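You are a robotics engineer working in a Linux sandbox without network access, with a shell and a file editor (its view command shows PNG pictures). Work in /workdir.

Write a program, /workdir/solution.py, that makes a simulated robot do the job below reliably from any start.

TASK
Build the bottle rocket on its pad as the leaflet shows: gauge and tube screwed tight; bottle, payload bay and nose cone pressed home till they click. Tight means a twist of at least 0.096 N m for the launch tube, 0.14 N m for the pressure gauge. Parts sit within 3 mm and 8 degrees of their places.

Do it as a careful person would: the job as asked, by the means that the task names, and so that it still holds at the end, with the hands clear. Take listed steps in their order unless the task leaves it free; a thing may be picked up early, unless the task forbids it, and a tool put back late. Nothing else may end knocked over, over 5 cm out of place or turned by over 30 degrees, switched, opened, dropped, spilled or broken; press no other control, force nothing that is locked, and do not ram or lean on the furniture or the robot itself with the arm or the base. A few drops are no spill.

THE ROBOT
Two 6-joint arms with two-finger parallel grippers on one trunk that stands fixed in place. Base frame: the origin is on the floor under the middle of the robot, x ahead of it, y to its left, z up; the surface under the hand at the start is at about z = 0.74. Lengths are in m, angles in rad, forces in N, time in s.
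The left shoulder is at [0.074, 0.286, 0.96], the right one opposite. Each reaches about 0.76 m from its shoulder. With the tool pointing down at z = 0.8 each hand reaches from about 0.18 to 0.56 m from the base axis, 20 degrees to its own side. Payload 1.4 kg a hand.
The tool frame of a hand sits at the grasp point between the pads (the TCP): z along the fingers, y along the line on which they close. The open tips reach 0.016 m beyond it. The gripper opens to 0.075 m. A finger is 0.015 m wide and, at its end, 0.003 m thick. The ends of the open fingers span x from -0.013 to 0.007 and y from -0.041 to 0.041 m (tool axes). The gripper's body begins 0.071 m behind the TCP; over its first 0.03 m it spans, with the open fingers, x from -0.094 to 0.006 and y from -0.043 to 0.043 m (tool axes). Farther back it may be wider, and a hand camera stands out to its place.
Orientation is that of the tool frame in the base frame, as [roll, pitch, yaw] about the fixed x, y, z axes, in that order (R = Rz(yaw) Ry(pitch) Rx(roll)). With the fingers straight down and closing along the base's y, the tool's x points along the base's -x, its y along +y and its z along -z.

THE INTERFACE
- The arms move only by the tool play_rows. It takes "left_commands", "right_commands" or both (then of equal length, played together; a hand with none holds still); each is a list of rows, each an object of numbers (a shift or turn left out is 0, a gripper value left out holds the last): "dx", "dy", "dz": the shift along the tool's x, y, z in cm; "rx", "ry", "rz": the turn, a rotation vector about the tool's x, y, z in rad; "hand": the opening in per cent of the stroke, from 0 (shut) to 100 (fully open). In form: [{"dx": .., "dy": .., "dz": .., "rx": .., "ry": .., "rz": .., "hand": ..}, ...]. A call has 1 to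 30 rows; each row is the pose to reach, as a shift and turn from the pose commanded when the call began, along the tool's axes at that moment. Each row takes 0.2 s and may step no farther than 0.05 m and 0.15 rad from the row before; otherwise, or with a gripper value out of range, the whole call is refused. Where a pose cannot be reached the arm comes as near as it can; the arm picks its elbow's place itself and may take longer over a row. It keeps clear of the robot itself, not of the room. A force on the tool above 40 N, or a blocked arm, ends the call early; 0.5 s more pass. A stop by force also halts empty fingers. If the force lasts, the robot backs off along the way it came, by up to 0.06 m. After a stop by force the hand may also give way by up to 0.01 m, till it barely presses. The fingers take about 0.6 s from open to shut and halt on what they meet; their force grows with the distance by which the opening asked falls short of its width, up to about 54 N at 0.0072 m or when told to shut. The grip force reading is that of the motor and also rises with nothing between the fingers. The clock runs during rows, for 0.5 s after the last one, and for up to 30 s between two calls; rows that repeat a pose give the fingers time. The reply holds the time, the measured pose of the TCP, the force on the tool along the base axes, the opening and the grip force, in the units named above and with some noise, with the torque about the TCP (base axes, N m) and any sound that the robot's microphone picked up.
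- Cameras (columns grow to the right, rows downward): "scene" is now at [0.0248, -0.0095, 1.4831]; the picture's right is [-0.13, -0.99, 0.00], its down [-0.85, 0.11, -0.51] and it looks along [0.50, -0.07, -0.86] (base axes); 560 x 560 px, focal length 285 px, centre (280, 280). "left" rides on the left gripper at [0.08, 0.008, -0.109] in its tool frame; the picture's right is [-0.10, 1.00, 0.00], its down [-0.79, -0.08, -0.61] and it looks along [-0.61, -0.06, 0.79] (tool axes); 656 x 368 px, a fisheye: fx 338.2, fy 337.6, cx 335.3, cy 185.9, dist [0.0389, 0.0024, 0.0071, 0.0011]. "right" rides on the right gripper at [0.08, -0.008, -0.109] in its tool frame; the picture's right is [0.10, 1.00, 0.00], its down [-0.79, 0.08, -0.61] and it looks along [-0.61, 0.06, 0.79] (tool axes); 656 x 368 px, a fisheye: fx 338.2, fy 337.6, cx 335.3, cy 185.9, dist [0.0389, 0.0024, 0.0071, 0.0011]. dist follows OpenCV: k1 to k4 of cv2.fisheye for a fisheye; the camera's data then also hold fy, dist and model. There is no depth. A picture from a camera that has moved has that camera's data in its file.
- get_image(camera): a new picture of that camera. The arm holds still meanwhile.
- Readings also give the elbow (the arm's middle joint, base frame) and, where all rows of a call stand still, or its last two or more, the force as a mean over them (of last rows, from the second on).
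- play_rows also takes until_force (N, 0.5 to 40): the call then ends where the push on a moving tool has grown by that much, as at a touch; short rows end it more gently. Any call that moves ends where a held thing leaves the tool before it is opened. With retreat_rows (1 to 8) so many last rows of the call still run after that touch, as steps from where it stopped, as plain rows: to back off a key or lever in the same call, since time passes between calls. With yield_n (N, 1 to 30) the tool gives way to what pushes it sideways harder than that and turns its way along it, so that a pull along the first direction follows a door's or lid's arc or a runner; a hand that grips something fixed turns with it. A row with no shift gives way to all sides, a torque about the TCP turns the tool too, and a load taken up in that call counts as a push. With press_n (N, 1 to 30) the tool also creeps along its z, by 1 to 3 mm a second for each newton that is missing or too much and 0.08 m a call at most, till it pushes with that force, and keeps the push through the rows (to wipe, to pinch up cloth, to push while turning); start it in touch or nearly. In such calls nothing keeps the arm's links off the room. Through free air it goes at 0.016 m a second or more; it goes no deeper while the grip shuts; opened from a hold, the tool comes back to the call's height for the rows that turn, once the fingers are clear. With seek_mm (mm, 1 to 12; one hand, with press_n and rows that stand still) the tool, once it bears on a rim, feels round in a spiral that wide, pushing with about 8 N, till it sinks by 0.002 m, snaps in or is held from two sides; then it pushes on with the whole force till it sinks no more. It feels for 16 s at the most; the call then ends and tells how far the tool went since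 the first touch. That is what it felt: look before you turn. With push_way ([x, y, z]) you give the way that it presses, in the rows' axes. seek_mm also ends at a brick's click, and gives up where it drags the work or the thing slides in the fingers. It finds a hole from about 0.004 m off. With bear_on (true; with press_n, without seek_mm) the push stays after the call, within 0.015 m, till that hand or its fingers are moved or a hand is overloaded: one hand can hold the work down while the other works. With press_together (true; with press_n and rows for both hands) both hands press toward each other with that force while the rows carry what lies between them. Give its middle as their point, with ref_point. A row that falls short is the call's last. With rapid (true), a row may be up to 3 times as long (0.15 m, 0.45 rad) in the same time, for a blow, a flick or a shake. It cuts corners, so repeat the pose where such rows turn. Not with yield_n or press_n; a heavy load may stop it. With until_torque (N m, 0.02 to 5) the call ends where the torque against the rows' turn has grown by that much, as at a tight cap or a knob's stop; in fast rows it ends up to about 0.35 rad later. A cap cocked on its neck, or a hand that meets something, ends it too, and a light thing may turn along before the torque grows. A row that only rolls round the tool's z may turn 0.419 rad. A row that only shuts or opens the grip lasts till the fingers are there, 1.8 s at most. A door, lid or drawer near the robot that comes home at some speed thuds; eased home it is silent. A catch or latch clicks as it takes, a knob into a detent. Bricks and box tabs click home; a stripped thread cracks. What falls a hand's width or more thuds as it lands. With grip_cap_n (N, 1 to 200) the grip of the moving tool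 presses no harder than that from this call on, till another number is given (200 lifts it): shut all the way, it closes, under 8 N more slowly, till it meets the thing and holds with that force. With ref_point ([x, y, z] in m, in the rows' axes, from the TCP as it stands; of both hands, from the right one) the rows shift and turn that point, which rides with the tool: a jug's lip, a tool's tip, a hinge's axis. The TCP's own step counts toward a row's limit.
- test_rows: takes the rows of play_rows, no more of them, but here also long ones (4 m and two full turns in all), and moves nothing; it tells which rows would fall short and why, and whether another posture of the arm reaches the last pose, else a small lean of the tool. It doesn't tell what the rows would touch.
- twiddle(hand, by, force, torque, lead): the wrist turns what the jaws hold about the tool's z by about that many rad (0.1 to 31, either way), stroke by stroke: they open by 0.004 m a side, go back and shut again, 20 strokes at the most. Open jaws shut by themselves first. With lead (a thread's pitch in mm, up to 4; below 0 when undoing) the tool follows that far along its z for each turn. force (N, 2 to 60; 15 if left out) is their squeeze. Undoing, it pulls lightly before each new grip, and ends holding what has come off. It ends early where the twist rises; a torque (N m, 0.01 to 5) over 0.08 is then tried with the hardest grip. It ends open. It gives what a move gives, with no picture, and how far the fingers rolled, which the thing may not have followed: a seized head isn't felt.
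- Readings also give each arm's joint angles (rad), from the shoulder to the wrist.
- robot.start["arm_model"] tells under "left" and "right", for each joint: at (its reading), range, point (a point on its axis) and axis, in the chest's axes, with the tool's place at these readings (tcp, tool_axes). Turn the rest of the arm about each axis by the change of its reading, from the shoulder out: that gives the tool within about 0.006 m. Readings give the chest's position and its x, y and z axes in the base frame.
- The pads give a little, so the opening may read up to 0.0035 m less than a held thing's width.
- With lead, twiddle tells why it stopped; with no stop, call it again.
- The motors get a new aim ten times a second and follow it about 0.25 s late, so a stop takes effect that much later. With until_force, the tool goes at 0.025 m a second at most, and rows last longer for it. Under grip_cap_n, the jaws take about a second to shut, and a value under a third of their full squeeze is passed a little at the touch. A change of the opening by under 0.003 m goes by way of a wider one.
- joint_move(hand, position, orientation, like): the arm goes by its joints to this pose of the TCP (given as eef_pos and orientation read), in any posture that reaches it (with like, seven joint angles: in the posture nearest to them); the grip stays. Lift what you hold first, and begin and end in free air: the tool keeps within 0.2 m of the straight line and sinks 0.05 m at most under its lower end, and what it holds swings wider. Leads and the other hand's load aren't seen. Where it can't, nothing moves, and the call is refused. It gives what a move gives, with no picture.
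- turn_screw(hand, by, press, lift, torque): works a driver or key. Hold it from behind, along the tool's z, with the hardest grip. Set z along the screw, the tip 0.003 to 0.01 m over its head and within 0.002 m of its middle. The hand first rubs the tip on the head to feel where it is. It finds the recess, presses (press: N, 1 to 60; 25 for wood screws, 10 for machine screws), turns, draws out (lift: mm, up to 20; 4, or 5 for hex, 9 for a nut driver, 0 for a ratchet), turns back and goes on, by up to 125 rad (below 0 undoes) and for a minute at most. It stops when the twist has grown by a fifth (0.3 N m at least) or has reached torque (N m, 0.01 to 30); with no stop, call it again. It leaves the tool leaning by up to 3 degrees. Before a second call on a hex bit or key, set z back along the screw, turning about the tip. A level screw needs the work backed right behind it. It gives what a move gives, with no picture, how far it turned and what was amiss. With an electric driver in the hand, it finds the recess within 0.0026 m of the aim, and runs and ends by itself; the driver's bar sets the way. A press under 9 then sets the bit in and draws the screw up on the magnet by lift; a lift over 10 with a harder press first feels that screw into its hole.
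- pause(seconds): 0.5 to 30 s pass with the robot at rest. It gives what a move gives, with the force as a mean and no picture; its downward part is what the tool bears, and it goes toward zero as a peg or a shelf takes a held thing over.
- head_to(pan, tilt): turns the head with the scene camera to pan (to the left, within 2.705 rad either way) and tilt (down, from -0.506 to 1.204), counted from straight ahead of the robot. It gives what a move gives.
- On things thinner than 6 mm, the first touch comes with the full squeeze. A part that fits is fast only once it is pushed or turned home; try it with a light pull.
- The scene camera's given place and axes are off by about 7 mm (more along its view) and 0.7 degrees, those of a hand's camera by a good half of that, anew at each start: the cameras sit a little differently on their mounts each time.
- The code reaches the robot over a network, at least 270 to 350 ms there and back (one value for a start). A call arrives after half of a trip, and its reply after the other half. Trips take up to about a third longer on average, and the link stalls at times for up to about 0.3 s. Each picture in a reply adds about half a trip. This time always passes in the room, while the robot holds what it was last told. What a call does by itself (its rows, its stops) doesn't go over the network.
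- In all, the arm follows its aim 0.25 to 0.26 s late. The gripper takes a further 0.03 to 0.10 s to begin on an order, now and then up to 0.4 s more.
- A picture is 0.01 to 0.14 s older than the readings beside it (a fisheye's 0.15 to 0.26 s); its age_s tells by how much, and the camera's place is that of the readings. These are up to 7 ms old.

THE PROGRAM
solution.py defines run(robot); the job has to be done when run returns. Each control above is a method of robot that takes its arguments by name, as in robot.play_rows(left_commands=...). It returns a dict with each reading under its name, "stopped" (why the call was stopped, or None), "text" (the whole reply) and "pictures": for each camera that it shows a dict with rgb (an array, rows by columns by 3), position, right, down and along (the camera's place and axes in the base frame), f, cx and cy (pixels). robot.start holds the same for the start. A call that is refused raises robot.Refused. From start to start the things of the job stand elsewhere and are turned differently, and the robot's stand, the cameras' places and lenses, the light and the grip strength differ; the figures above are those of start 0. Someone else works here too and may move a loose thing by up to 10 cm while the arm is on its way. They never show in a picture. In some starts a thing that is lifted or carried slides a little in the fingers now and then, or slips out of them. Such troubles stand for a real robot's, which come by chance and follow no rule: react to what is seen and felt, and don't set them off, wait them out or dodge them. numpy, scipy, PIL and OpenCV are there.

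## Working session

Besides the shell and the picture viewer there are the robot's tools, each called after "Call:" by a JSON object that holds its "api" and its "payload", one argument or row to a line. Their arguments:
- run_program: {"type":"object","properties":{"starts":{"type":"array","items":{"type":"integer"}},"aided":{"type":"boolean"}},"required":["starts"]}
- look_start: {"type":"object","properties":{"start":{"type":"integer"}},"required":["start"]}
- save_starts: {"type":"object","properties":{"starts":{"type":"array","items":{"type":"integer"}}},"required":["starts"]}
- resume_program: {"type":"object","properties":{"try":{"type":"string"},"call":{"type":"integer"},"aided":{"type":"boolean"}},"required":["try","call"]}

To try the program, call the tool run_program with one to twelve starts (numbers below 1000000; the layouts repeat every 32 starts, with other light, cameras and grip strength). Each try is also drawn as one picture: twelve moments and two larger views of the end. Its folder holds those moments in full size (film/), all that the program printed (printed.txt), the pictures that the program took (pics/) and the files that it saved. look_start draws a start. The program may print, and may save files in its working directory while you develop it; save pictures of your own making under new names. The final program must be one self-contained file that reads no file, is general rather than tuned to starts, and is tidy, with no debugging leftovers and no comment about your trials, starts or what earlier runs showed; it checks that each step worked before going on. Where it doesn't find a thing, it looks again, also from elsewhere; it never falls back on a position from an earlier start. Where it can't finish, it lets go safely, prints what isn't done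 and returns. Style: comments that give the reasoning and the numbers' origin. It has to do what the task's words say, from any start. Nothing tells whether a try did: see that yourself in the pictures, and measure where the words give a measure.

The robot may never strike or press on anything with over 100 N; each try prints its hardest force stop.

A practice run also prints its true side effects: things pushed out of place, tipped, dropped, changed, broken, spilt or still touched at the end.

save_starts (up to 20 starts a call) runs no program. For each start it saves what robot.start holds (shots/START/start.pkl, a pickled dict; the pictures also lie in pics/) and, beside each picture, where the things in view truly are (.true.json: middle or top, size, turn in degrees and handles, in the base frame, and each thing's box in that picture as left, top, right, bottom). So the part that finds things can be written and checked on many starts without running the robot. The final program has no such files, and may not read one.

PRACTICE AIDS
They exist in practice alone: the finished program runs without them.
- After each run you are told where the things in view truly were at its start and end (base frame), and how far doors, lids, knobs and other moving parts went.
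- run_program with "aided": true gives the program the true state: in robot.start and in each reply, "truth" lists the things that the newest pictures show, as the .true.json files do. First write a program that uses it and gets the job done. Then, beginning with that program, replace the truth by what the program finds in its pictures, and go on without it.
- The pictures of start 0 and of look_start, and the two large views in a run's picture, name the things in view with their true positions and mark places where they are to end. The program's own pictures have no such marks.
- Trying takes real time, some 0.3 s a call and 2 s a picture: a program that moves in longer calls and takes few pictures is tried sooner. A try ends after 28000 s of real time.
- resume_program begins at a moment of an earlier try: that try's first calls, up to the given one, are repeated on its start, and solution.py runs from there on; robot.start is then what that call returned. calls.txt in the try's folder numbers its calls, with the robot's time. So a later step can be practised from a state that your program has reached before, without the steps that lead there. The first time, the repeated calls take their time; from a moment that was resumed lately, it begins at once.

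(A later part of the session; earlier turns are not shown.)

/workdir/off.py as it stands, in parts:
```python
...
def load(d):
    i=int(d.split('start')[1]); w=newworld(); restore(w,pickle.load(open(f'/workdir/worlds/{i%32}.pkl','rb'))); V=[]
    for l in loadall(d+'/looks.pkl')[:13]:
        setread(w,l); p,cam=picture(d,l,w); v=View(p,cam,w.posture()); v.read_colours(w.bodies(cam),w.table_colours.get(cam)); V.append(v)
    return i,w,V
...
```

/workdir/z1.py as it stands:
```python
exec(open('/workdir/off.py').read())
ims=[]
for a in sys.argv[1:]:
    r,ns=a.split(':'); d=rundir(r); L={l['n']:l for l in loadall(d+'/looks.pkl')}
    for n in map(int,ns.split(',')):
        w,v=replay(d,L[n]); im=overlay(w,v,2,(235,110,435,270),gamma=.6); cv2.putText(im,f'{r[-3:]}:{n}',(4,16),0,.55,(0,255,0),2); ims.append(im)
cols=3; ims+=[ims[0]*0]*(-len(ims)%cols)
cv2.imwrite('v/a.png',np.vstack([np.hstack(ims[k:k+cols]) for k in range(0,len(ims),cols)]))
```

Call:
{"api": "run_program", "payload": {
  "starts": [129,131,132,133,148,156,161,162,163,165,169,187],
  "aided": true
}}

```text
start 129: the program ran to its end; ended at 343 s after 216 calls; force stops 0; side effects: none; picture: runs/060_start129/film.png
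truly, at the start (base frame, m): launch pad middle [0.356, 0.011, 0.761], turned -7.0 degrees; neck seal middle [0.319, 0.14, 0.744], turned 143.0 degrees; release collar middle [0.312, 0.265, 0.763], turned -86.0 degrees; fin can middle [0.343, 0.421, 0.771], turned 103.0 degrees; rocket fin middle [0.256, -0.155, 0.778], turned -94.0 degrees; rocket fin middle [0.298, -0.158, 0.778], turned -94.0 degrees; rocket fin middle [0.34, -0.161, 0.778], turned -94.0 degrees; rocket fin middle [0.381, -0.164, 0.778], turned -94.0 degrees; ballast weight middle [0.204, -0.282, 0.749], turned -134.0 degrees; rolled parachute middle [0.184, -0.022, 0.757], turned -29.0 degrees; launch tube middle [0.497, 0.259, 0.793], turned -68.0 degrees; rocket bottle middle [0.599, 0.371, 0.809], turned 133.0 degrees; payload bay middle [0.461, -0.141, 0.756], turned 87.0 degrees; nose cone middle [0.343, -0.319, 0.786], turned -61.0 degrees; pressure gauge middle [0.452, 0.139, 0.754], turned -143.0 degrees; bottle holder middle [0.479, 0.306, 0.751], turned -68.0 degrees
truly, at the end (base frame, m): launch pad middle [0.356, 0.011, 0.761], turned -7.0 degrees; neck seal middle [0.319, 0.15, 0.744], turned 140.0 degrees; release collar middle [0.312, 0.265, 0.763], turned -86.0 degrees; fin can middle [0.343, 0.421, 0.771], turned 103.0 degrees; rocket fin middle [0.256, -0.155, 0.778], turned -94.0 degrees; rocket fin middle [0.298, -0.158, 0.778], turned -94.0 degrees; rocket fin middle [0.34, -0.161, 0.778], turned -94.0 degrees; rocket fin middle [0.381, -0.164, 0.778], turned -94.0 degrees; ballast weight middle [0.204, -0.282, 0.749], turned -134.0 degrees; rolled parachute middle [0.184, -0.022, 0.757], turned -29.0 degrees; launch tube middle [0.497, 0.259, 0.793], turned -68.0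 degrees; rocket bottle middle [0.599, 0.371, 0.809], turned 133.0 degrees; payload bay middle [0.461, -0.141, 0.756], turned 87.0 degrees; nose cone middle [0.343, -0.319, 0.786], turned -61.0 degrees; pressure gauge middle [0.452, 0.139, 0.754], turned -143.0 degrees; bottle holder middle [0.479, 0.306, 0.751], turned -68.0 degrees
43 s3.2 t40 (7,11)>(7,12)0.7; 64 s5.0 t40 (8,11)>(8,12)0.7; 86 s1.1 t40 (7,12)>(8,13)0.7; 106 s3.2 t30 (7,13)>(7,13)0.7; 124 s5.0 t30 (7,13)>(6,13)0.6; 145 s1.1 t30 (6,13)>(6,13)0.7; 167 s3.2 t40 (6,12)>(6,13)0.7; 187 s5.0 t40 (6,12)>(7,12)0.7; 206 s1.1 t40 (9,11)>(9,11)0.7; END Enough() | cpu 40 real 9 min

start 131: the program ran to its end; ended at 366 s after 216 calls; force stops 0; side effects: br seal is still touched; picture: runs/060_start131/film.png
truly, at the start (base frame, m): launch pad middle [0.477, -0.017, 0.761], turned 159.0 degrees; neck seal middle [0.275, 0.134, 0.744], turned -58.0 degrees; release collar middle [0.26, 0.017, 0.763], turned -67.0 degrees; fin can middle [0.27, 0.224, 0.771], turned 106.0 degrees; rocket fin middle [0.346, -0.251, 0.778], turned -60.0 degrees; rocket fin middle [0.382, -0.23, 0.778], turned -60.0 degrees; rocket fin middle [0.418, -0.209, 0.778], turned -60.0 degrees; rocket fin middle [0.455, -0.188, 0.778], turned -60.0 degrees; ballast weight middle [0.569, -0.274, 0.749], turned 126.0 degrees; rolled parachute middle [0.501, -0.332, 0.757], turned 92.0 degrees; launch tube middle [0.38, 0.163, 0.793], turned -105.0 degrees; rocket bottle middle [0.451, 0.21, 0.809], turned -32.0 degrees; payload bay middle [0.554, -0.181, 0.756], turned -105.0 degrees; nose cone middle [0.259, -0.247, 0.786], turned -101.0 degrees; pressure gauge middle [0.527, 0.37, 0.754], turned 7.0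 degrees; fin holder middle [0.399, -0.218, 0.747], turned -60.0 degrees
truly, at the end (base frame, m): launch pad middle [0.477, -0.017, 0.761], turned 159.0 degrees; neck seal middle [0.279, 0.136, 0.744], turned -51.0 degrees; release collar middle [0.26, 0.017, 0.763], turned -67.0 degrees; fin can middle [0.27, 0.224, 0.771], turned 106.0 degrees; rocket fin middle [0.346, -0.251, 0.778], turned -60.0 degrees; rocket fin middle [0.382, -0.23, 0.778], turned -60.0 degrees; rocket fin middle [0.418, -0.209, 0.778], turned -60.0 degrees; ballast weight middle [0.569, -0.274, 0.749], turned 126.0 degrees; rolled parachute middle [0.501, -0.332, 0.757], turned 92.0 degrees; launch tube middle [0.38, 0.163, 0.793], turned -105.0 degrees; rocket bottle middle [0.451, 0.21, 0.809], turned -32.0 degrees; payload bay middle [0.554, -0.181, 0.756], turned -105.0 degrees; nose cone middle [0.259, -0.247, 0.786], turned -101.0 degrees; pressure gauge middle [0.527, 0.37, 0.754], turned 7.0 degrees; bottle holder middle [0.394, 0.212, 0.751], turned -105.0 degrees; fin holder middle [0.399, -0.218, 0.747], turned -60.0 degrees
42 s5.0 t40 (7,12)>(7,12)0.7; 62 s1.1 t40 (7,12) !no longe; 68 seek seal; 92 s3.2 t40 (8,11)>(7,11)0.7; 110 s5.0 t30 (6,13)>(6,13)0.6; 131 s1.1 t30 (6,13)>(5,13)0.7; 152 s3.2 t30 (5,13)>(6,13)0.7; 173 s5.0 t40 (6,12)>(6,12)0.7; 195 s1.1 t40 (6,12)>(6,12)0.8; 216 s3.2 t40 (7,10); END Enough() | cpu 39 real 9 min

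start 132: the program ran to its end; ended at 392 s after 216 calls; force stops 0; side effects: br seal is still touched; picture: runs/060_start132/film.png
truly, at the start (base frame, m): launch pad middle [0.406, 0.054, 0.761], turned -93.0 degrees; neck seal middle [0.559, -0.006, 0.744], turned 157.0 degrees; release collar middle [0.281, -0.129, 0.763], turned 116.0 degrees; fin can middle [0.268, 0.211, 0.771], turned -78.0 degrees; rocket fin middle [0.381, -0.229, 0.778], turned -58.0 degrees; rocket fin middle [0.417, -0.207, 0.778], turned -58.0 degrees; rocket fin middle [0.453, -0.185, 0.778], turned -58.0 degrees; rocket fin middle [0.488, -0.163, 0.778], turned -58.0 degrees; ballast weight middle [0.247, -0.224, 0.749], turned -4.0 degrees; rolled parachute middle [0.366, -0.31, 0.757], turned -109.0 degrees; launch tube middle [0.546, 0.273, 0.793], turned -130.0 degrees; rocket bottle middle [0.406, 0.398, 0.809], turned 91.0 degrees; payload bay middle [0.578, -0.201, 0.756], turned -76.0 degrees; nose cone middle [0.355, -0.403, 0.786], turned 166.0 degrees; pressure gauge middle [0.319, 0.326, 0.754], turned 107.0 degrees; fin holder middle [0.433, -0.194, 0.747], turned -58.0 degrees
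truly, at the end (base frame, m): launch pad middle [0.406, 0.054, 0.761], turned -93.0 degrees; neck seal middle [0.549, 0.011, 0.744], turned 165.0 degrees; release collar middle [0.281, -0.129, 0.763], turned 116.0 degrees; fin can middle [0.268, 0.211, 0.771], turned -78.0 degrees; rocket fin middle [0.381, -0.229, 0.778], turned -58.0 degrees; rocket fin middle [0.417, -0.207, 0.778], turned -58.0 degrees; rocket fin middle [0.453, -0.185, 0.778], turned -58.0 degrees; rocket fin middle [0.488, -0.163, 0.778], turned -58.0 degrees; ballast weight middle [0.247, -0.224, 0.749], turned -4.0 degrees; rolled parachute middle [0.366, -0.31, 0.757], turned -109.0 degrees; launch tube middle [0.546, 0.273, 0.793], turned -130.0 degrees; rocket bottle middle [0.406, 0.398, 0.809], turned 91.0 degrees; payload bay middle [0.578, -0.201, 0.756], turned -76.0 degrees; nose cone middle [0.355, -0.403, 0.786], turned 166.0 degrees; pressure gauge middle [0.319, 0.326, 0.754], turned 107.0 degrees; fin holder middle [0.433, -0.194, 0.747], turned -58.0 degrees
39 s5.0 t30 (5,13)>(5,13)0.7 ! moved; 63 s3.2 t30 (6,13) !no longe; 69 seek seal; 87 s5.0 t40 (7,12)>(7,12)0.7; 106 s1.1 t40 (8,11) !no longe; 110 seek seal; 127 s3.2 t40 (7,11)>(7,11)0.7 ! moved; 148 s1.1 t30 (6,14)>(6,15)0.9; 169 s3.2 t30 (6,13) !no longe; 175 seek seal; 194 s5.0 t40 (7,12)>(6,12)0.7 ! moved; 216 s3.2 t40 (7,12); END Enough() | cpu 41 real 10 min

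start 133: the program ran to its end; ended at 343 s after 216 calls; force stops 0; side effects: br seal is still touched; picture: runs/060_start133/film.png
truly, at the start (base frame, m): launch pad middle [0.493, 0.071, 0.761], turned -9.0 degrees; neck seal middle [0.393, 0.256, 0.744], turned 21.0 degrees; release collar middle [0.717, 0.167, 0.763], turned 113.0 degrees; fin can middle [0.417, 0.356, 0.771], turned 90.0 degrees; rocket fin middle [0.381, -0.148, 0.778], turned -114.0 degrees; rocket fin middle [0.42, -0.165, 0.778], turned -114.0 degrees; rocket fin middle [0.458, -0.182, 0.778], turned -114.0 degrees; rocket fin middle [0.497, -0.199, 0.778], turned -114.0 degrees; ballast weight middle [0.359, -0.311, 0.749], turned -116.0 degrees; rolled parachute middle [0.693, 0.06, 0.757], turned -80.0 degrees; launch tube middle [0.58, 0.305, 0.793], turned -94.0 degrees; rocket bottle middle [0.572, 0.213, 0.809], turned -70.0 degrees; payload bay middle [0.598, -0.359, 0.756], turned 7.0 degrees; nose cone middle [0.641, -0.26, 0.786], turned -102.0 degrees; pressure gauge middle [0.491, 0.496, 0.754], turned -99.0 degrees; fin holder middle [0.44, -0.171, 0.747], turned -114.0 degrees
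truly, at the end (base frame, m): launch pad middle [0.493, 0.071, 0.761], turned -9.0 degrees; neck seal middle [0.408, 0.248, 0.745], turned 31.0 degrees; release collar middle [0.717, 0.167, 0.763], turned 113.0 degrees; fin can middle [0.417, 0.356, 0.771], turned 90.0 degrees; rocket fin middle [0.381, -0.148, 0.778], turned -114.0 degrees; rocket fin middle [0.42, -0.165, 0.778], turned -114.0 degrees; rocket fin middle [0.458, -0.182, 0.778], turned -114.0 degrees; rocket fin middle [0.497, -0.199, 0.778], turned -114.0 degrees; ballast weight middle [0.359, -0.311, 0.749], turned -116.0 degrees; rolled parachute middle [0.693, 0.06, 0.757], turned -80.0 degrees; launch tube middle [0.58, 0.305, 0.793], turned -94.0 degrees; rocket bottle middle [0.572, 0.213, 0.809], turned -70.0 degrees; payload bay middle [0.598, -0.359, 0.756], turned 7.0 degrees; nose cone middle [0.641, -0.26, 0.786], turned -102.0 degrees; bottle holder middle [0.584, 0.355, 0.751], turned -94.0 degrees; fin holder middle [0.44, -0.171, 0.747], turned -114.0 degrees
42 s5.0 t40 (7,12)>(7,12)0.6; 60 s1.1 t40 (7,12)>(7,13)0.7; 80 s3.2 t40 (7,12)>(7,13)0.8 ! moved; 101 s1.1 t30 (6,14)>(7,15)0.8; 123 s3.2 t30 (5,14)>(6,14)0.7; 145 s5.0 t40 (6,13)>(6,13)0.7; 166 s1.1 t40 (7,12)>(7,12)0.8; 187 s3.2 t40 (7,13) !no longe; 193 seek seal; 211 s5.0 t30 (6,13)>(6,14)0.7; END Enough() | cpu 39 real 9 min

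start 148: the program ran to its end; ended at 325 s after 216 calls; force stops 0; side effects: br seal is still touched; picture: runs/060_start148/film.png
truly, at the start (base frame, m): launch pad middle [0.505, -0.065, 0.761], turned -93.0 degrees; neck seal middle [0.664, 0.3, 0.744], turned -107.0 degrees; release collar middle [0.373, 0.084, 0.763], turned 5.0 degrees; fin can middle [0.409, 0.263, 0.771], turned -1.0 degrees; rocket fin middle [0.411, -0.259, 0.778], turned -88.0 degrees; rocket fin middle [0.453, -0.258, 0.778], turned -88.0 degrees; rocket fin middle [0.495, -0.257, 0.778], turned -88.0 degrees; rocket fin middle [0.537, -0.256, 0.778], turned -88.0 degrees; ballast weight middle [0.495, -0.351, 0.749], turned -16.0 degrees; rolled parachute middle [0.414, -0.449, 0.757], turned 32.0 degrees; launch tube middle [0.53, 0.206, 0.793], turned -87.0 degrees; rocket bottle middle [0.676, 0.034, 0.809], turned -92.0 degrees; payload bay middle [0.653, -0.046, 0.756], turned 166.0 degrees; nose cone middle [0.638, -0.423, 0.786], turned -149.0 degrees; pressure gauge middle [0.349, -0.018, 0.754], turned 2.0 degrees; fin holder middle [0.474, -0.255, 0.747], turned -88.0 degrees
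truly, at the end (base frame, m): launch pad middle [0.505, -0.065, 0.761], turned -93.0 degrees; neck seal middle [0.641, 0.282, 0.772], turned -106.0 degrees; release collar middle [0.373, 0.084, 0.763], turned 5.0 degrees; fin can middle [0.409, 0.263, 0.771], turned -1.0 degrees; rocket fin middle [0.411, -0.259, 0.778], turned -88.0 degrees; rocket fin middle [0.453, -0.258, 0.778], turned -88.0 degrees; rocket fin middle [0.495, -0.257, 0.778], turned -88.0 degrees; rocket fin middle [0.537, -0.256, 0.778], turned -88.0 degrees; ballast weight middle [0.495, -0.351, 0.749], turned -16.0 degrees; rolled parachute middle [0.414, -0.449, 0.757], turned 32.0 degrees; launch tube middle [0.53, 0.206, 0.793], turned -87.0 degrees; rocket bottle middle [0.676, 0.034, 0.809], turned -92.0 degrees; payload bay middle [0.653, -0.046, 0.756], turned 166.0 degrees; nose cone middle [0.638, -0.423, 0.786], turned -149.0 degrees; pressure gauge middle [0.349, -0.018, 0.754], turned 2.0 degrees; bottle holder middle [0.528, 0.256, 0.751], turned -87.0 degrees
47 s5.0 t40 (8,13)>(8,13)0.8 ! moved; 77 s3.2 t40 (8,13)>(8,13)0.8; 97 s5.0 t30 (7,14)>(8,15)0.7; 118 s1.1 t30 (7,14)>(8,21)0.8; 136 s3.2 t30 (8,14)>(8,14)0.8; 156 s5.0 t40 (8,13)>(8,13)0.8; 175 s1.1 t40 (8,13) !no longe; 179 seek seal; 196 s3.2 t40 (7,13)>(7,13)0.8; 215 s5.0 t30 (7,15); END Enough() | cpu 33 real 8 min

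start 156: the program ran to its end; ended at 360 s after 216 calls; force stops 0; side effects: none; picture: runs/060_start156/film.png
truly, at the start (base frame, m): launch pad middle [0.396, -0.047, 0.761], turned -11.0 degrees; neck seal middle [0.572, -0.021, 0.744], turned 6.0 degrees; release collar middle [0.228, 0.126, 0.763], turned -67.0 degrees; fin can middle [0.395, 0.367, 0.771], turned -74.0 degrees; rocket fin middle [0.289, -0.213, 0.778], turned -89.0 degrees; rocket fin middle [0.331, -0.213, 0.778], turned -89.0 degrees; rocket fin middle [0.373, -0.212, 0.778], turned -89.0 degrees; rocket fin middle [0.415, -0.212, 0.778], turned -89.0 degrees; ballast weight middle [0.215, 0.01, 0.749], turned -26.0 degrees; rolled parachute middle [0.217, -0.167, 0.757], turned -41.0 degrees; launch tube middle [0.576, 0.225, 0.793], turned -55.0 degrees; rocket bottle middle [0.236, 0.406, 0.809], turned 143.0 degrees; payload bay middle [0.386, 0.15, 0.756], turned 68.0 degrees; nose cone middle [0.462, -0.317, 0.786], turned 65.0 degrees; pressure gauge middle [0.318, 0.254, 0.754], turned -28.0 degrees; fin holder middle [0.352, -0.21, 0.747], turned -89.0 degrees
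truly, at the end (base frame, m): launch pad middle [0.396, -0.047, 0.761], turned -11.0 degrees; neck seal middle [0.549, -0.009, 0.744], turned 16.0 degrees; release collar middle [0.228, 0.126, 0.763], turned -67.0 degrees; fin can middle [0.395, 0.367, 0.771], turned -74.0 degrees; rocket fin middle [0.289, -0.213, 0.778], turned -89.0 degrees; rocket fin middle [0.331, -0.213, 0.778], turned -89.0 degrees; rocket fin middle [0.373, -0.212, 0.778], turned -89.0 degrees; rocket fin middle [0.415, -0.212, 0.778], turned -89.0 degrees; ballast weight middle [0.215, 0.01, 0.749], turned -26.0 degrees; rolled parachute middle [0.217, -0.167, 0.757], turned -41.0 degrees; launch tube middle [0.576, 0.225, 0.793], turned -55.0 degrees; rocket bottle middle [0.236, 0.406, 0.809], turned 143.0 degrees; payload bay middle [0.386, 0.15, 0.756], turned 68.0 degrees; nose cone middle [0.462, -0.317, 0.786], turned 65.0 degrees; pressure gauge middle [0.318, 0.254, 0.754], turned -28.0 degrees; fin holder middle [0.352, -0.21, 0.747], turned -89.0 degrees
42 s5.0 t40 (9,13)>(9,13)0.7 ! moved; 67 s3.2 t40 (8,13)>(8,13)0.6; 87 s5.0 t30 (6,12)>(6,12)0.6; 113 s1.1 t30 (3,14)>(3,14)0.7; 136 s3.2 t30 (6,12)>(6,12)0.6 ! moved; 161 s1.1 t40 (7,13)>(9,16)0.7; 179 s3.2 t40 (7,12)>(-1,7)0.2; 204 s5.0 t30 (6,13)>(7,14)0.7 ! moved; END Enough() | cpu 32 real 9 min

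start 161: the program ran to its end; ended at 365 s after 216 calls; force stops 0; side effects: br seal is still touched; picture: runs/060_start161/film.png
truly, at the start (base frame, m): launch pad middle [0.356, 0.011, 0.761], turned -7.0 degrees; neck seal middle [0.319, 0.14, 0.744], turned 143.0 degrees; release collar middle [0.312, 0.265, 0.763], turned -86.0 degrees; fin can middle [0.343, 0.421, 0.771], turned 103.0 degrees; rocket fin middle [0.256, -0.155, 0.778], turned -94.0 degrees; rocket fin middle [0.298, -0.158, 0.778], turned -94.0 degrees; rocket fin middle [0.34, -0.161, 0.778], turned -94.0 degrees; rocket fin middle [0.381, -0.164, 0.778], turned -94.0 degrees; ballast weight middle [0.204, -0.282, 0.749], turned -134.0 degrees; rolled parachute middle [0.184, -0.022, 0.757], turned -29.0 degrees; launch tube middle [0.497, 0.259, 0.793], turned -68.0 degrees; rocket bottle middle [0.599, 0.371, 0.809], turned 133.0 degrees; payload bay middle [0.461, -0.141, 0.756], turned 87.0 degrees; nose cone middle [0.343, -0.319, 0.786], turned -61.0 degrees; pressure gauge middle [0.452, 0.139, 0.754], turned -143.0 degrees; fin holder middle [0.319, -0.157, 0.747], turned -94.0 degrees
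truly, at the end (base frame, m): launch pad middle [0.356, 0.011, 0.761], turned -7.0 degrees; neck seal middle [0.312, 0.12, 0.77], turned 129.0 degrees; release collar middle [0.312, 0.265, 0.763], turned -86.0 degrees; fin can middle [0.343, 0.421, 0.771], turned 103.0 degrees; rocket fin middle [0.256, -0.155, 0.778], turned -94.0 degrees; ballast weight middle [0.204, -0.282, 0.749], turned -134.0 degrees; rolled parachute middle [0.184, -0.022, 0.757], turned -29.0 degrees; launch tube middle [0.497, 0.259, 0.793], turned -68.0 degrees; rocket bottle middle [0.599, 0.371, 0.809], turned 133.0 degrees; payload bay middle [0.461, -0.141, 0.756], turned 87.0 degrees; pressure gauge middle [0.452, 0.139, 0.754], turned -143.0 degrees; bottle holder middle [0.479, 0.306, 0.751], turned -68.0 degrees; fin holder middle [0.319, -0.157, 0.747], turned -94.0 degrees; leaflet middle [0.697, -0.091, 0.873], turned -88.0 degrees
41 s1.1 t40 (6,12)>(7,15)0.9; 64 s3.2 t40 (7,12)>(7,12)0.8; 84 s5.0 t40 (7,12)>(6,12)0.7; 107 s1.1 t30 (6,13)>(5,13)0.8; 125 s3.2 t30 (6,13)>(6,13)0.8; 143 s5.0 t30 (6,13)>(6,13)0.7; 161 s1.1 t40 (8,12)>(7,11)0.9; 181 s3.2 t40 (7,12) !no longe; 187 seek seal; 212 s5.0 t40 (6,12); END Enough() | cpu 45 real 9 min

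start 162: the program ran to its end; ended at 343 s after 216 calls; force stops 0; side effects: br seal is still touched; picture: runs/060_start162/film.png
truly, at the start (base frame, m): launch pad middle [0.405, 0.109, 0.761], turned -86.0 degrees; neck seal middle [0.453, 0.283, 0.744], turned -124.0 degrees; release collar middle [0.585, 0.324, 0.763], turned 147.0 degrees; fin can middle [0.264, 0.22, 0.771], turned -78.0 degrees; rocket fin middle [0.282, -0.104, 0.778], turned -88.0 degrees; rocket fin middle [0.324, -0.103, 0.778], turned -88.0 degrees; rocket fin middle [0.366, -0.101, 0.778], turned -88.0 degrees; rocket fin middle [0.408, -0.099, 0.778], turned -88.0 degrees; ballast weight middle [0.493, -0.09, 0.749], turned 115.0 degrees; rolled parachute middle [0.512, -0.23, 0.757], turned -77.0 degrees; launch tube middle [0.418, 0.371, 0.793], turned -95.0 degrees; rocket bottle middle [0.325, 0.468, 0.809], turned -31.0 degrees; payload bay middle [0.269, 0.057, 0.756], turned -164.0 degrees; nose cone middle [0.579, 0.016, 0.786], turned -24.0 degrees; pressure gauge middle [0.546, 0.116, 0.754], turned 59.0 degrees; fin holder middle [0.345, -0.099, 0.747], turned -88.0 degrees
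truly, at the end (base frame, m): launch pad middle [0.405, 0.109, 0.761], turned -86.0 degrees; neck seal middle [0.473, 0.282, 0.776], turned -133.0 degrees; release collar middle [0.585, 0.324, 0.763], turned 147.0 degrees; fin can middle [0.264, 0.22, 0.771], turned -78.0 degrees; rocket fin middle [0.282, -0.104, 0.778], turned -88.0 degrees; rocket fin middle [0.324, -0.103, 0.778], turned -88.0 degrees; rocket fin middle [0.366, -0.101, 0.778], turned -88.0 degrees; rocket fin middle [0.408, -0.099, 0.778], turned -88.0 degrees; ballast weight middle [0.493, -0.09, 0.749], turned 115.0 degrees; rolled parachute middle [0.512, -0.23, 0.757], turned -77.0 degrees; launch tube middle [0.418, 0.371, 0.793], turned -95.0 degrees; rocket bottle middle [0.325, 0.468, 0.809], turned -31.0 degrees; payload bay middle [0.269, 0.057, 0.756], turned -164.0 degrees; nose cone middle [0.579, 0.016, 0.786], turned -24.0 degrees; pressure gauge middle [0.546, 0.116, 0.754], turned 59.0 degrees; bottle holder middle [0.423, 0.421, 0.751], turned -95.0 degrees
39 s5.0 t40 (9,11)>(8,11)0.7; 59 s1.1 t40 (7,12)>(7,12)0.8; 77 s3.2 t40 (8,11)>(8,11)0.7; 99 s5.0 t30 (6,13)>(6,13)0.7; 117 s1.1 t30 (6,13)>(6,14)0.8; 138 s3.2 t30 (5,13)>(5,14)0.7; 157 s5.0 t40 (8,11)>(8,11)0.7; 176 s1.1 t40 (9,10)>(9,10)0.9; 195 s3.2 t40 (6,12)>(6,12)0.7; 214 s5.0 t30 (7,13); END Enough() | cpu 36 real 9 min

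start 163: the program ran to its end; ended at 372 s after 216 calls; force stops 0; side effects: none; picture: runs/060_start163/film.png
truly, at the start (base frame, m): launch pad middle [0.477, -0.017, 0.761], turned 159.0 degrees; neck seal middle [0.275, 0.134, 0.744], turned -58.0 degrees; release collar middle [0.26, 0.017, 0.763], turned -67.0 degrees; fin can middle [0.27, 0.224, 0.771], turned 106.0 degrees; rocket fin middle [0.346, -0.251, 0.778], turned -60.0 degrees; rocket fin middle [0.382, -0.23, 0.778], turned -60.0 degrees; rocket fin middle [0.418, -0.209, 0.778], turned -60.0 degrees; rocket fin middle [0.455, -0.188, 0.778], turned -60.0 degrees; ballast weight middle [0.569, -0.274, 0.749], turned 126.0 degrees; rolled parachute middle [0.501, -0.332, 0.757], turned 92.0 degrees; launch tube middle [0.38, 0.163, 0.793], turned -105.0 degrees; rocket bottle middle [0.451, 0.21, 0.809], turned -32.0 degrees; payload bay middle [0.554, -0.181, 0.756], turned -105.0 degrees; nose cone middle [0.259, -0.247, 0.786], turned -101.0 degrees; pressure gauge middle [0.527, 0.37, 0.754], turned 7.0 degrees; fin holder middle [0.399, -0.218, 0.747], turned -60.0 degrees
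truly, at the end (base frame, m): launch pad middle [0.477, -0.017, 0.761], turned 159.0 degrees; neck seal middle [0.286, 0.146, 0.744], turned -58.0 degrees; release collar middle [0.26, 0.017, 0.763], turned -67.0 degrees; fin can middle [0.27, 0.224, 0.771], turned 106.0 degrees; ballast weight middle [0.569, -0.274, 0.749], turned 126.0 degrees; rolled parachute middle [0.501, -0.332, 0.757], turned 92.0 degrees; launch tube middle [0.38, 0.163, 0.793], turned -105.0 degrees; rocket bottle middle [0.451, 0.21, 0.809], turned -32.0 degrees; payload bay middle [0.554, -0.181, 0.756], turned -105.0 degrees; pressure gauge middle [0.527, 0.37, 0.754], turned 7.0 degrees; bottle holder middle [0.394, 0.212, 0.751], turned -105.0 degrees; fin holder middle [0.399, -0.218, 0.747], turned -60.0 degrees
42 s1.1 t30 (5,12) !no longe; 46 seek seal; 71 s3.2 t30 (5,12)>(5,13)0.7; 94 s5.0 t30 (4,13)>(4,13)0.7; 113 s1.1 t40 (7,11)>(10,13)0.7; 134 s3.2 t40 (6,11)>(7,11)0.7; 155 s5.0 t40 (6,12)>(6,12)0.7; 176 s1.1 t30 (5,12) !no longe; 180 seek seal; 204 s3.2 t30 (4,13)>(4,13)0.7; END Enough() | cpu 43 real 9 min

start 165: the program ran to its end; ended at 350 s after 216 calls; force stops 0; side effects: none; picture: runs/060_start165/film.png
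truly, at the start (base frame, m): launch pad middle [0.493, 0.07, 0.761], turned -9.0 degrees; neck seal middle [0.393, 0.256, 0.744], turned 21.0 degrees; release collar middle [0.717, 0.167, 0.763], turned 113.0 degrees; fin can middle [0.417, 0.355, 0.771], turned 90.0 degrees; rocket fin middle [0.381, -0.148, 0.778], turned -114.0 degrees; rocket fin middle [0.42, -0.165, 0.778], turned -114.0 degrees; rocket fin middle [0.458, -0.182, 0.778], turned -114.0 degrees; rocket fin middle [0.497, -0.199, 0.778], turned -114.0 degrees; ballast weight middle [0.359, -0.311, 0.749], turned -116.0 degrees; rolled parachute middle [0.693, 0.06, 0.757], turned -80.0 degrees; launch tube middle [0.58, 0.305, 0.793], turned -94.0 degrees; rocket bottle middle [0.572, 0.212, 0.809], turned -70.0 degrees; payload bay middle [0.598, -0.36, 0.756], turned 7.0 degrees; nose cone middle [0.641, -0.26, 0.786], turned -102.0 degrees; pressure gauge middle [0.492, 0.496, 0.754], turned -99.0 degrees; bottle holder middle [0.584, 0.354, 0.751], turned -94.0 degrees
truly, at the end (base frame, m): launch pad middle [0.493, 0.07, 0.761], turned -9.0 degrees; neck seal middle [0.444, 0.183, 0.744], turned 28.0 degrees; release collar middle [0.717, 0.167, 0.763], turned 113.0 degrees; fin can middle [0.417, 0.355, 0.771], turned 90.0 degrees; rocket fin middle [0.381, -0.148, 0.778], turned -114.0 degrees; rocket fin middle [0.42, -0.165, 0.778], turned -114.0 degrees; rocket fin middle [0.458, -0.182, 0.778], turned -114.0 degrees; rocket fin middle [0.497, -0.199, 0.778], turned -114.0 degrees; ballast weight middle [0.359, -0.311, 0.749], turned -116.0 degrees; rolled parachute middle [0.693, 0.06, 0.757], turned -80.0 degrees; launch tube middle [0.58, 0.305, 0.793], turned -94.0 degrees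; rocket bottle middle [0.572, 0.212, 0.809], turned -70.0 degrees; payload bay middle [0.598, -0.36, 0.756], turned 7.0 degrees; nose cone middle [0.641, -0.26, 0.786], turned -102.0 degrees; pressure gauge middle [0.492, 0.496, 0.754], turned -99.0 degrees; bottle holder middle [0.584, 0.354, 0.751], turned -94.0 degrees
 ! moved ! moved; 43 s3.2 t30 (7,12)>(7,13)0.7; 63 s5.0 t40 (7,12)>(7,12)0.7; 85 s1.1 t40 (7,13)>(7,13)0.8; 107 s3.2 t40 (8,11)>(8,11)0.7; 125 s5.0 t30 (6,13)>(6,14)0.7; 147 s1.1 t30 (4,14)>(4,15)0.8; 165 s3.2 t30 (7,12)>(7,13)0.7; 185 s5.0 t40 (7,11)>(7,11)0.7; 206 s1.1 t40 (6,13) !no longe; 210 seek seal; END Enough() | cpu 40 real 9 min

start 169: the program ran to its end; ended at 358 s after 216 calls; force stops 0; side effects: none; picture: runs/060_start169/film.png
truly, at the start (base frame, m): launch pad middle [0.563, 0.011, 0.761], turned 11.0 degrees; neck seal middle [0.383, 0.072, 0.744], turned -26.0 degrees; release collar middle [0.518, 0.206, 0.763], turned 52.0 degrees; fin can middle [0.41, 0.257, 0.771], turned -174.0 degrees; rocket fin middle [0.379, -0.229, 0.778], turned -101.0 degrees; rocket fin middle [0.42, -0.238, 0.778], turned -101.0 degrees; rocket fin middle [0.461, -0.246, 0.778], turned -101.0 degrees; rocket fin middle [0.503, -0.254, 0.778], turned -101.0 degrees; ballast weight middle [0.572, -0.404, 0.749], turned -3.0 degrees; rolled parachute middle [0.573, -0.272, 0.757], turned -68.0 degrees; launch tube middle [0.656, 0.234, 0.793], turned -112.0 degrees; rocket bottle middle [0.509, 0.347, 0.809], turned -3.0 degrees; payload bay middle [0.485, -0.386, 0.756], turned 160.0 degrees; nose cone middle [0.581, -0.19, 0.786], turned 89.0 degrees; pressure gauge middle [0.42, 0.15, 0.754], turned -94.0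 degrees; fin holder middle [0.441, -0.239, 0.747], turned -101.0 degrees
truly, at the end (base frame, m): launch pad middle [0.563, 0.011, 0.761], turned 11.0 degrees; neck seal middle [0.39, 0.085, 0.774], turned -22.0 degrees; release collar middle [0.518, 0.206, 0.763], turned 52.0 degrees; fin can middle [0.41, 0.257, 0.771], turned -174.0 degrees; rocket fin middle [0.379, -0.229, 0.778], turned -101.0 degrees; rocket fin middle [0.42, -0.238, 0.778], turned -101.0 degrees; rocket fin middle [0.461, -0.246, 0.778], turned -101.0 degrees; rocket fin middle [0.503, -0.254, 0.778], turned -101.0 degrees; ballast weight middle [0.572, -0.404, 0.749], turned -3.0 degrees; rolled parachute middle [0.573, -0.272, 0.757], turned -68.0 degrees; launch tube middle [0.656, 0.234, 0.793], turned -112.0 degrees; rocket bottle middle [0.509, 0.347, 0.809], turned -3.0 degrees; payload bay middle [0.485, -0.386, 0.756], turned 160.0 degrees; nose cone middle [0.581, -0.19, 0.786], turned 89.0 degrees; pressure gauge middle [0.42, 0.15, 0.754], turned -94.0 degrees; fin holder middle [0.441, -0.239, 0.747], turned -101.0 degrees
42 s3.2 t30 (7,13) !no longe; 48 seek seal; 66 s5.0 t30 (7,13)>(7,13)0.5; 84 s1.1 t30 (7,12)>(7,13)0.6; 102 s3.2 t40 (9,11)>(9,12)0.3; 120 s5.0 t40 (10,11)>(9,10)0.3; 140 s1.1 t40 (8,11)>(10,13)0.6; 159 s3.2 t30 (8,12)>(8,22)0.6; 177 s5.0 t30 (7,12)>(9,14)0.5; 196 s1.1 t30 (6,13)>(7,13)0.7; 214 s3.2 t40 (9,12); END Enough() | cpu 41 real 9 min

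start 187: the program ran to its end; ended at 353 s after 216 calls; force stops 0; side effects: none; picture: runs/060_start187/film.png
truly, at the start (base frame, m): launch pad middle [0.406, -0.078, 0.761], turned -1.0 degrees; neck seal middle [0.594, -0.024, 0.744], turned -53.0 degrees; release collar middle [0.745, 0.137, 0.763], turned 179.0 degrees; fin can middle [0.333, 0.271, 0.771], turned -65.0 degrees; rocket fin middle [0.392, -0.234, 0.778], turned -105.0 degrees; rocket fin middle [0.433, -0.245, 0.778], turned -105.0 degrees; rocket fin middle [0.474, -0.255, 0.778], turned -105.0 degrees; rocket fin middle [0.514, -0.266, 0.778], turned -105.0 degrees; ballast weight middle [0.42, -0.379, 0.749], turned 5.0 degrees; rolled parachute middle [0.307, -0.292, 0.757], turned -115.0 degrees; launch tube middle [0.451, 0.054, 0.793], turned -112.0 degrees; rocket bottle middle [0.652, 0.054, 0.809], turned -130.0 degrees; payload bay middle [0.598, -0.244, 0.756], turned -30.0 degrees; nose cone middle [0.63, -0.134, 0.786], turned -14.0 degrees; pressure gauge middle [0.47, 0.335, 0.754], turned 66.0 degrees; fin holder middle [0.454, -0.248, 0.747], turned -105.0 degrees
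truly, at the end (base frame, m): launch pad middle [0.406, -0.078, 0.761], turned -1.0 degrees; neck seal middle [0.583, -0.017, 0.744], turned -47.0 degrees; release collar middle [0.745, 0.137, 0.763], turned 179.0 degrees; fin can middle [0.333, 0.271, 0.771], turned -65.0 degrees; rocket fin middle [0.392, -0.234, 0.778], turned -105.0 degrees; rocket fin middle [0.433, -0.245, 0.778], turned -105.0 degrees; rocket fin middle [0.474, -0.255, 0.778], turned -105.0 degrees; rocket fin middle [0.514, -0.266, 0.778], turned -105.0 degrees; rolled parachute middle [0.307, -0.292, 0.757], turned -115.0 degrees; launch tube middle [0.451, 0.054, 0.793], turned -112.0 degrees; rocket bottle middle [0.652, 0.054, 0.809], turned -130.0 degrees; payload bay middle [0.598, -0.244, 0.756], turned -30.0 degrees; nose cone middle [0.63, -0.134, 0.786], turned -14.0 degrees; pressure gauge middle [0.47, 0.335, 0.754], turned 66.0 degrees; bottle holder middle [0.47, 0.1, 0.751], turned -112.0 degrees; fin holder middle [0.454, -0.248, 0.747], turned -105.0 degrees
43 s3.2 t40 (9,11) !no longe; 47 seek seal; 75 s5.0 t40 (8,12)>(7,12)0.6; 97 s1.1 t40 (6,12)>(6,13)0.7; 119 s3.2 t30 (5,13)>(6,13)0.6; 139 s5.0 t30 (6,13)>(6,13)0.6; 161 s1.1 t30 (5,14)>(6,14)0.7 ! moved; 190 s5.0 t40 (7,12)>(6,12)0.7; 209 s1.1 t40 (8,11)>(8,12)0.7; END Enough() | cpu 37 real 9 min
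```

```bash
cd /workdir; export OMP_NUM_THREADS=1 OPENBLAS_NUM_THREADS=1; awk -F'[][]' '$2>=38 && $2<=92' runs/060_start162/log.txt | grep -E "look|gap" | cut -c1-100; python3 - <<'E'
import pickle,glob,numpy as np
def loadall(fn):
    f=open(fn,'rb'); out=[]
    while True:
        try: out.append(pickle.load(f))
        except EOFError: return out
for m in loadall('runs/060_start162/moves.pkl'):
    if 36<m['n']<84: print(m['n'],m['rows'],'%.1f'%(m['gap']*1e3),m['opt'],end=' | ')
E
python3 z1.py 060_start162:41,43,61,63,79,81
```

```text
[39] gap 28.3
[41] look l | seal 0.67 e[1.4 0.4 0.2] t0/1
[43] look l | seal 0.71 e[1.7 0.6 0.9] t1/1
[48] look l | seal 0.86 e[ 1.7  1.2 -0.3] t0/0
[50] look l | seal 0.83 e[ 1.7  1.2 -0.3] t0/0
[55] look l | seal 0.90 e[ 1.8  1.2 -0.3] t0/0
[59] gap 32.0
[61] look l | seal 0.83 e[1.6 0.7 0.5] t0/1
[63] look l | seal 0.81 e[2.  1.  0.6] t1/0
[68] look l | seal 0.84 e[ 1.7  1.  -0.3] t0/0
[70] look l | seal 0.84 e[ 1.7  1.  -0.3] t0/0
[74] look l | seal 0.89 e[ 1.7  1.1 -0.3] t0/0
[77] gap 29.9
[79] look l | seal 0.76 e[1.6 1.8 0.4] t1/1
[81] look l | seal 0.75 e[ 1.7  1.4 -0.1] t1/1
[86] look l | seal 0.87 e[ 1.2  0.5 -0.3] t0/0
[88] look l | seal 0.84 e[ 1.1  0.6 -0.3] t0/0
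[92] look l | seal 0.86 e[ 1.1  0.6 -0.3] t0/0
37 1 49.0 {} | 38 2 49.0 {} | 39 6 28.3 {'grip_cap_n': 4} | 40 4 28.3 {} | 42 16 28.3 {} | 44 6 28.3 {} | 45 1 28.3 {} | 46 2 49.2 {} | 47 4 49.2 {} | 49 1 49.2 {} | 51 1 49.2 {} | 52 1 49.2 {} | 53 2 49.2 {} | 54 4 49.2 {} | 56 1 49.2 {} | 57 1 49.2 {} | 58 2 49.2 {} | 59 6 32.0 {'grip_cap_n': 4} | 60 4 32.0 {} | 62 16 32.0 {} | 64 5 32.0 {} | 65 1 32.0 {} | 66 2 48.8 {} | 67 4 48.8 {} | 69 1 48.8 {} | 71 1 48.8 {} | 72 2 48.8 {} | 73 4 48.8 {} | 75 1 48.8 {} | 76 2 48.8 {} | 77 6 29.9 {'grip_cap_n': 4} | 78 4 29.9 {} | 80 16 29.9 {} | 82 6 29.9 {} | 83 1 29.9 {} | 
```

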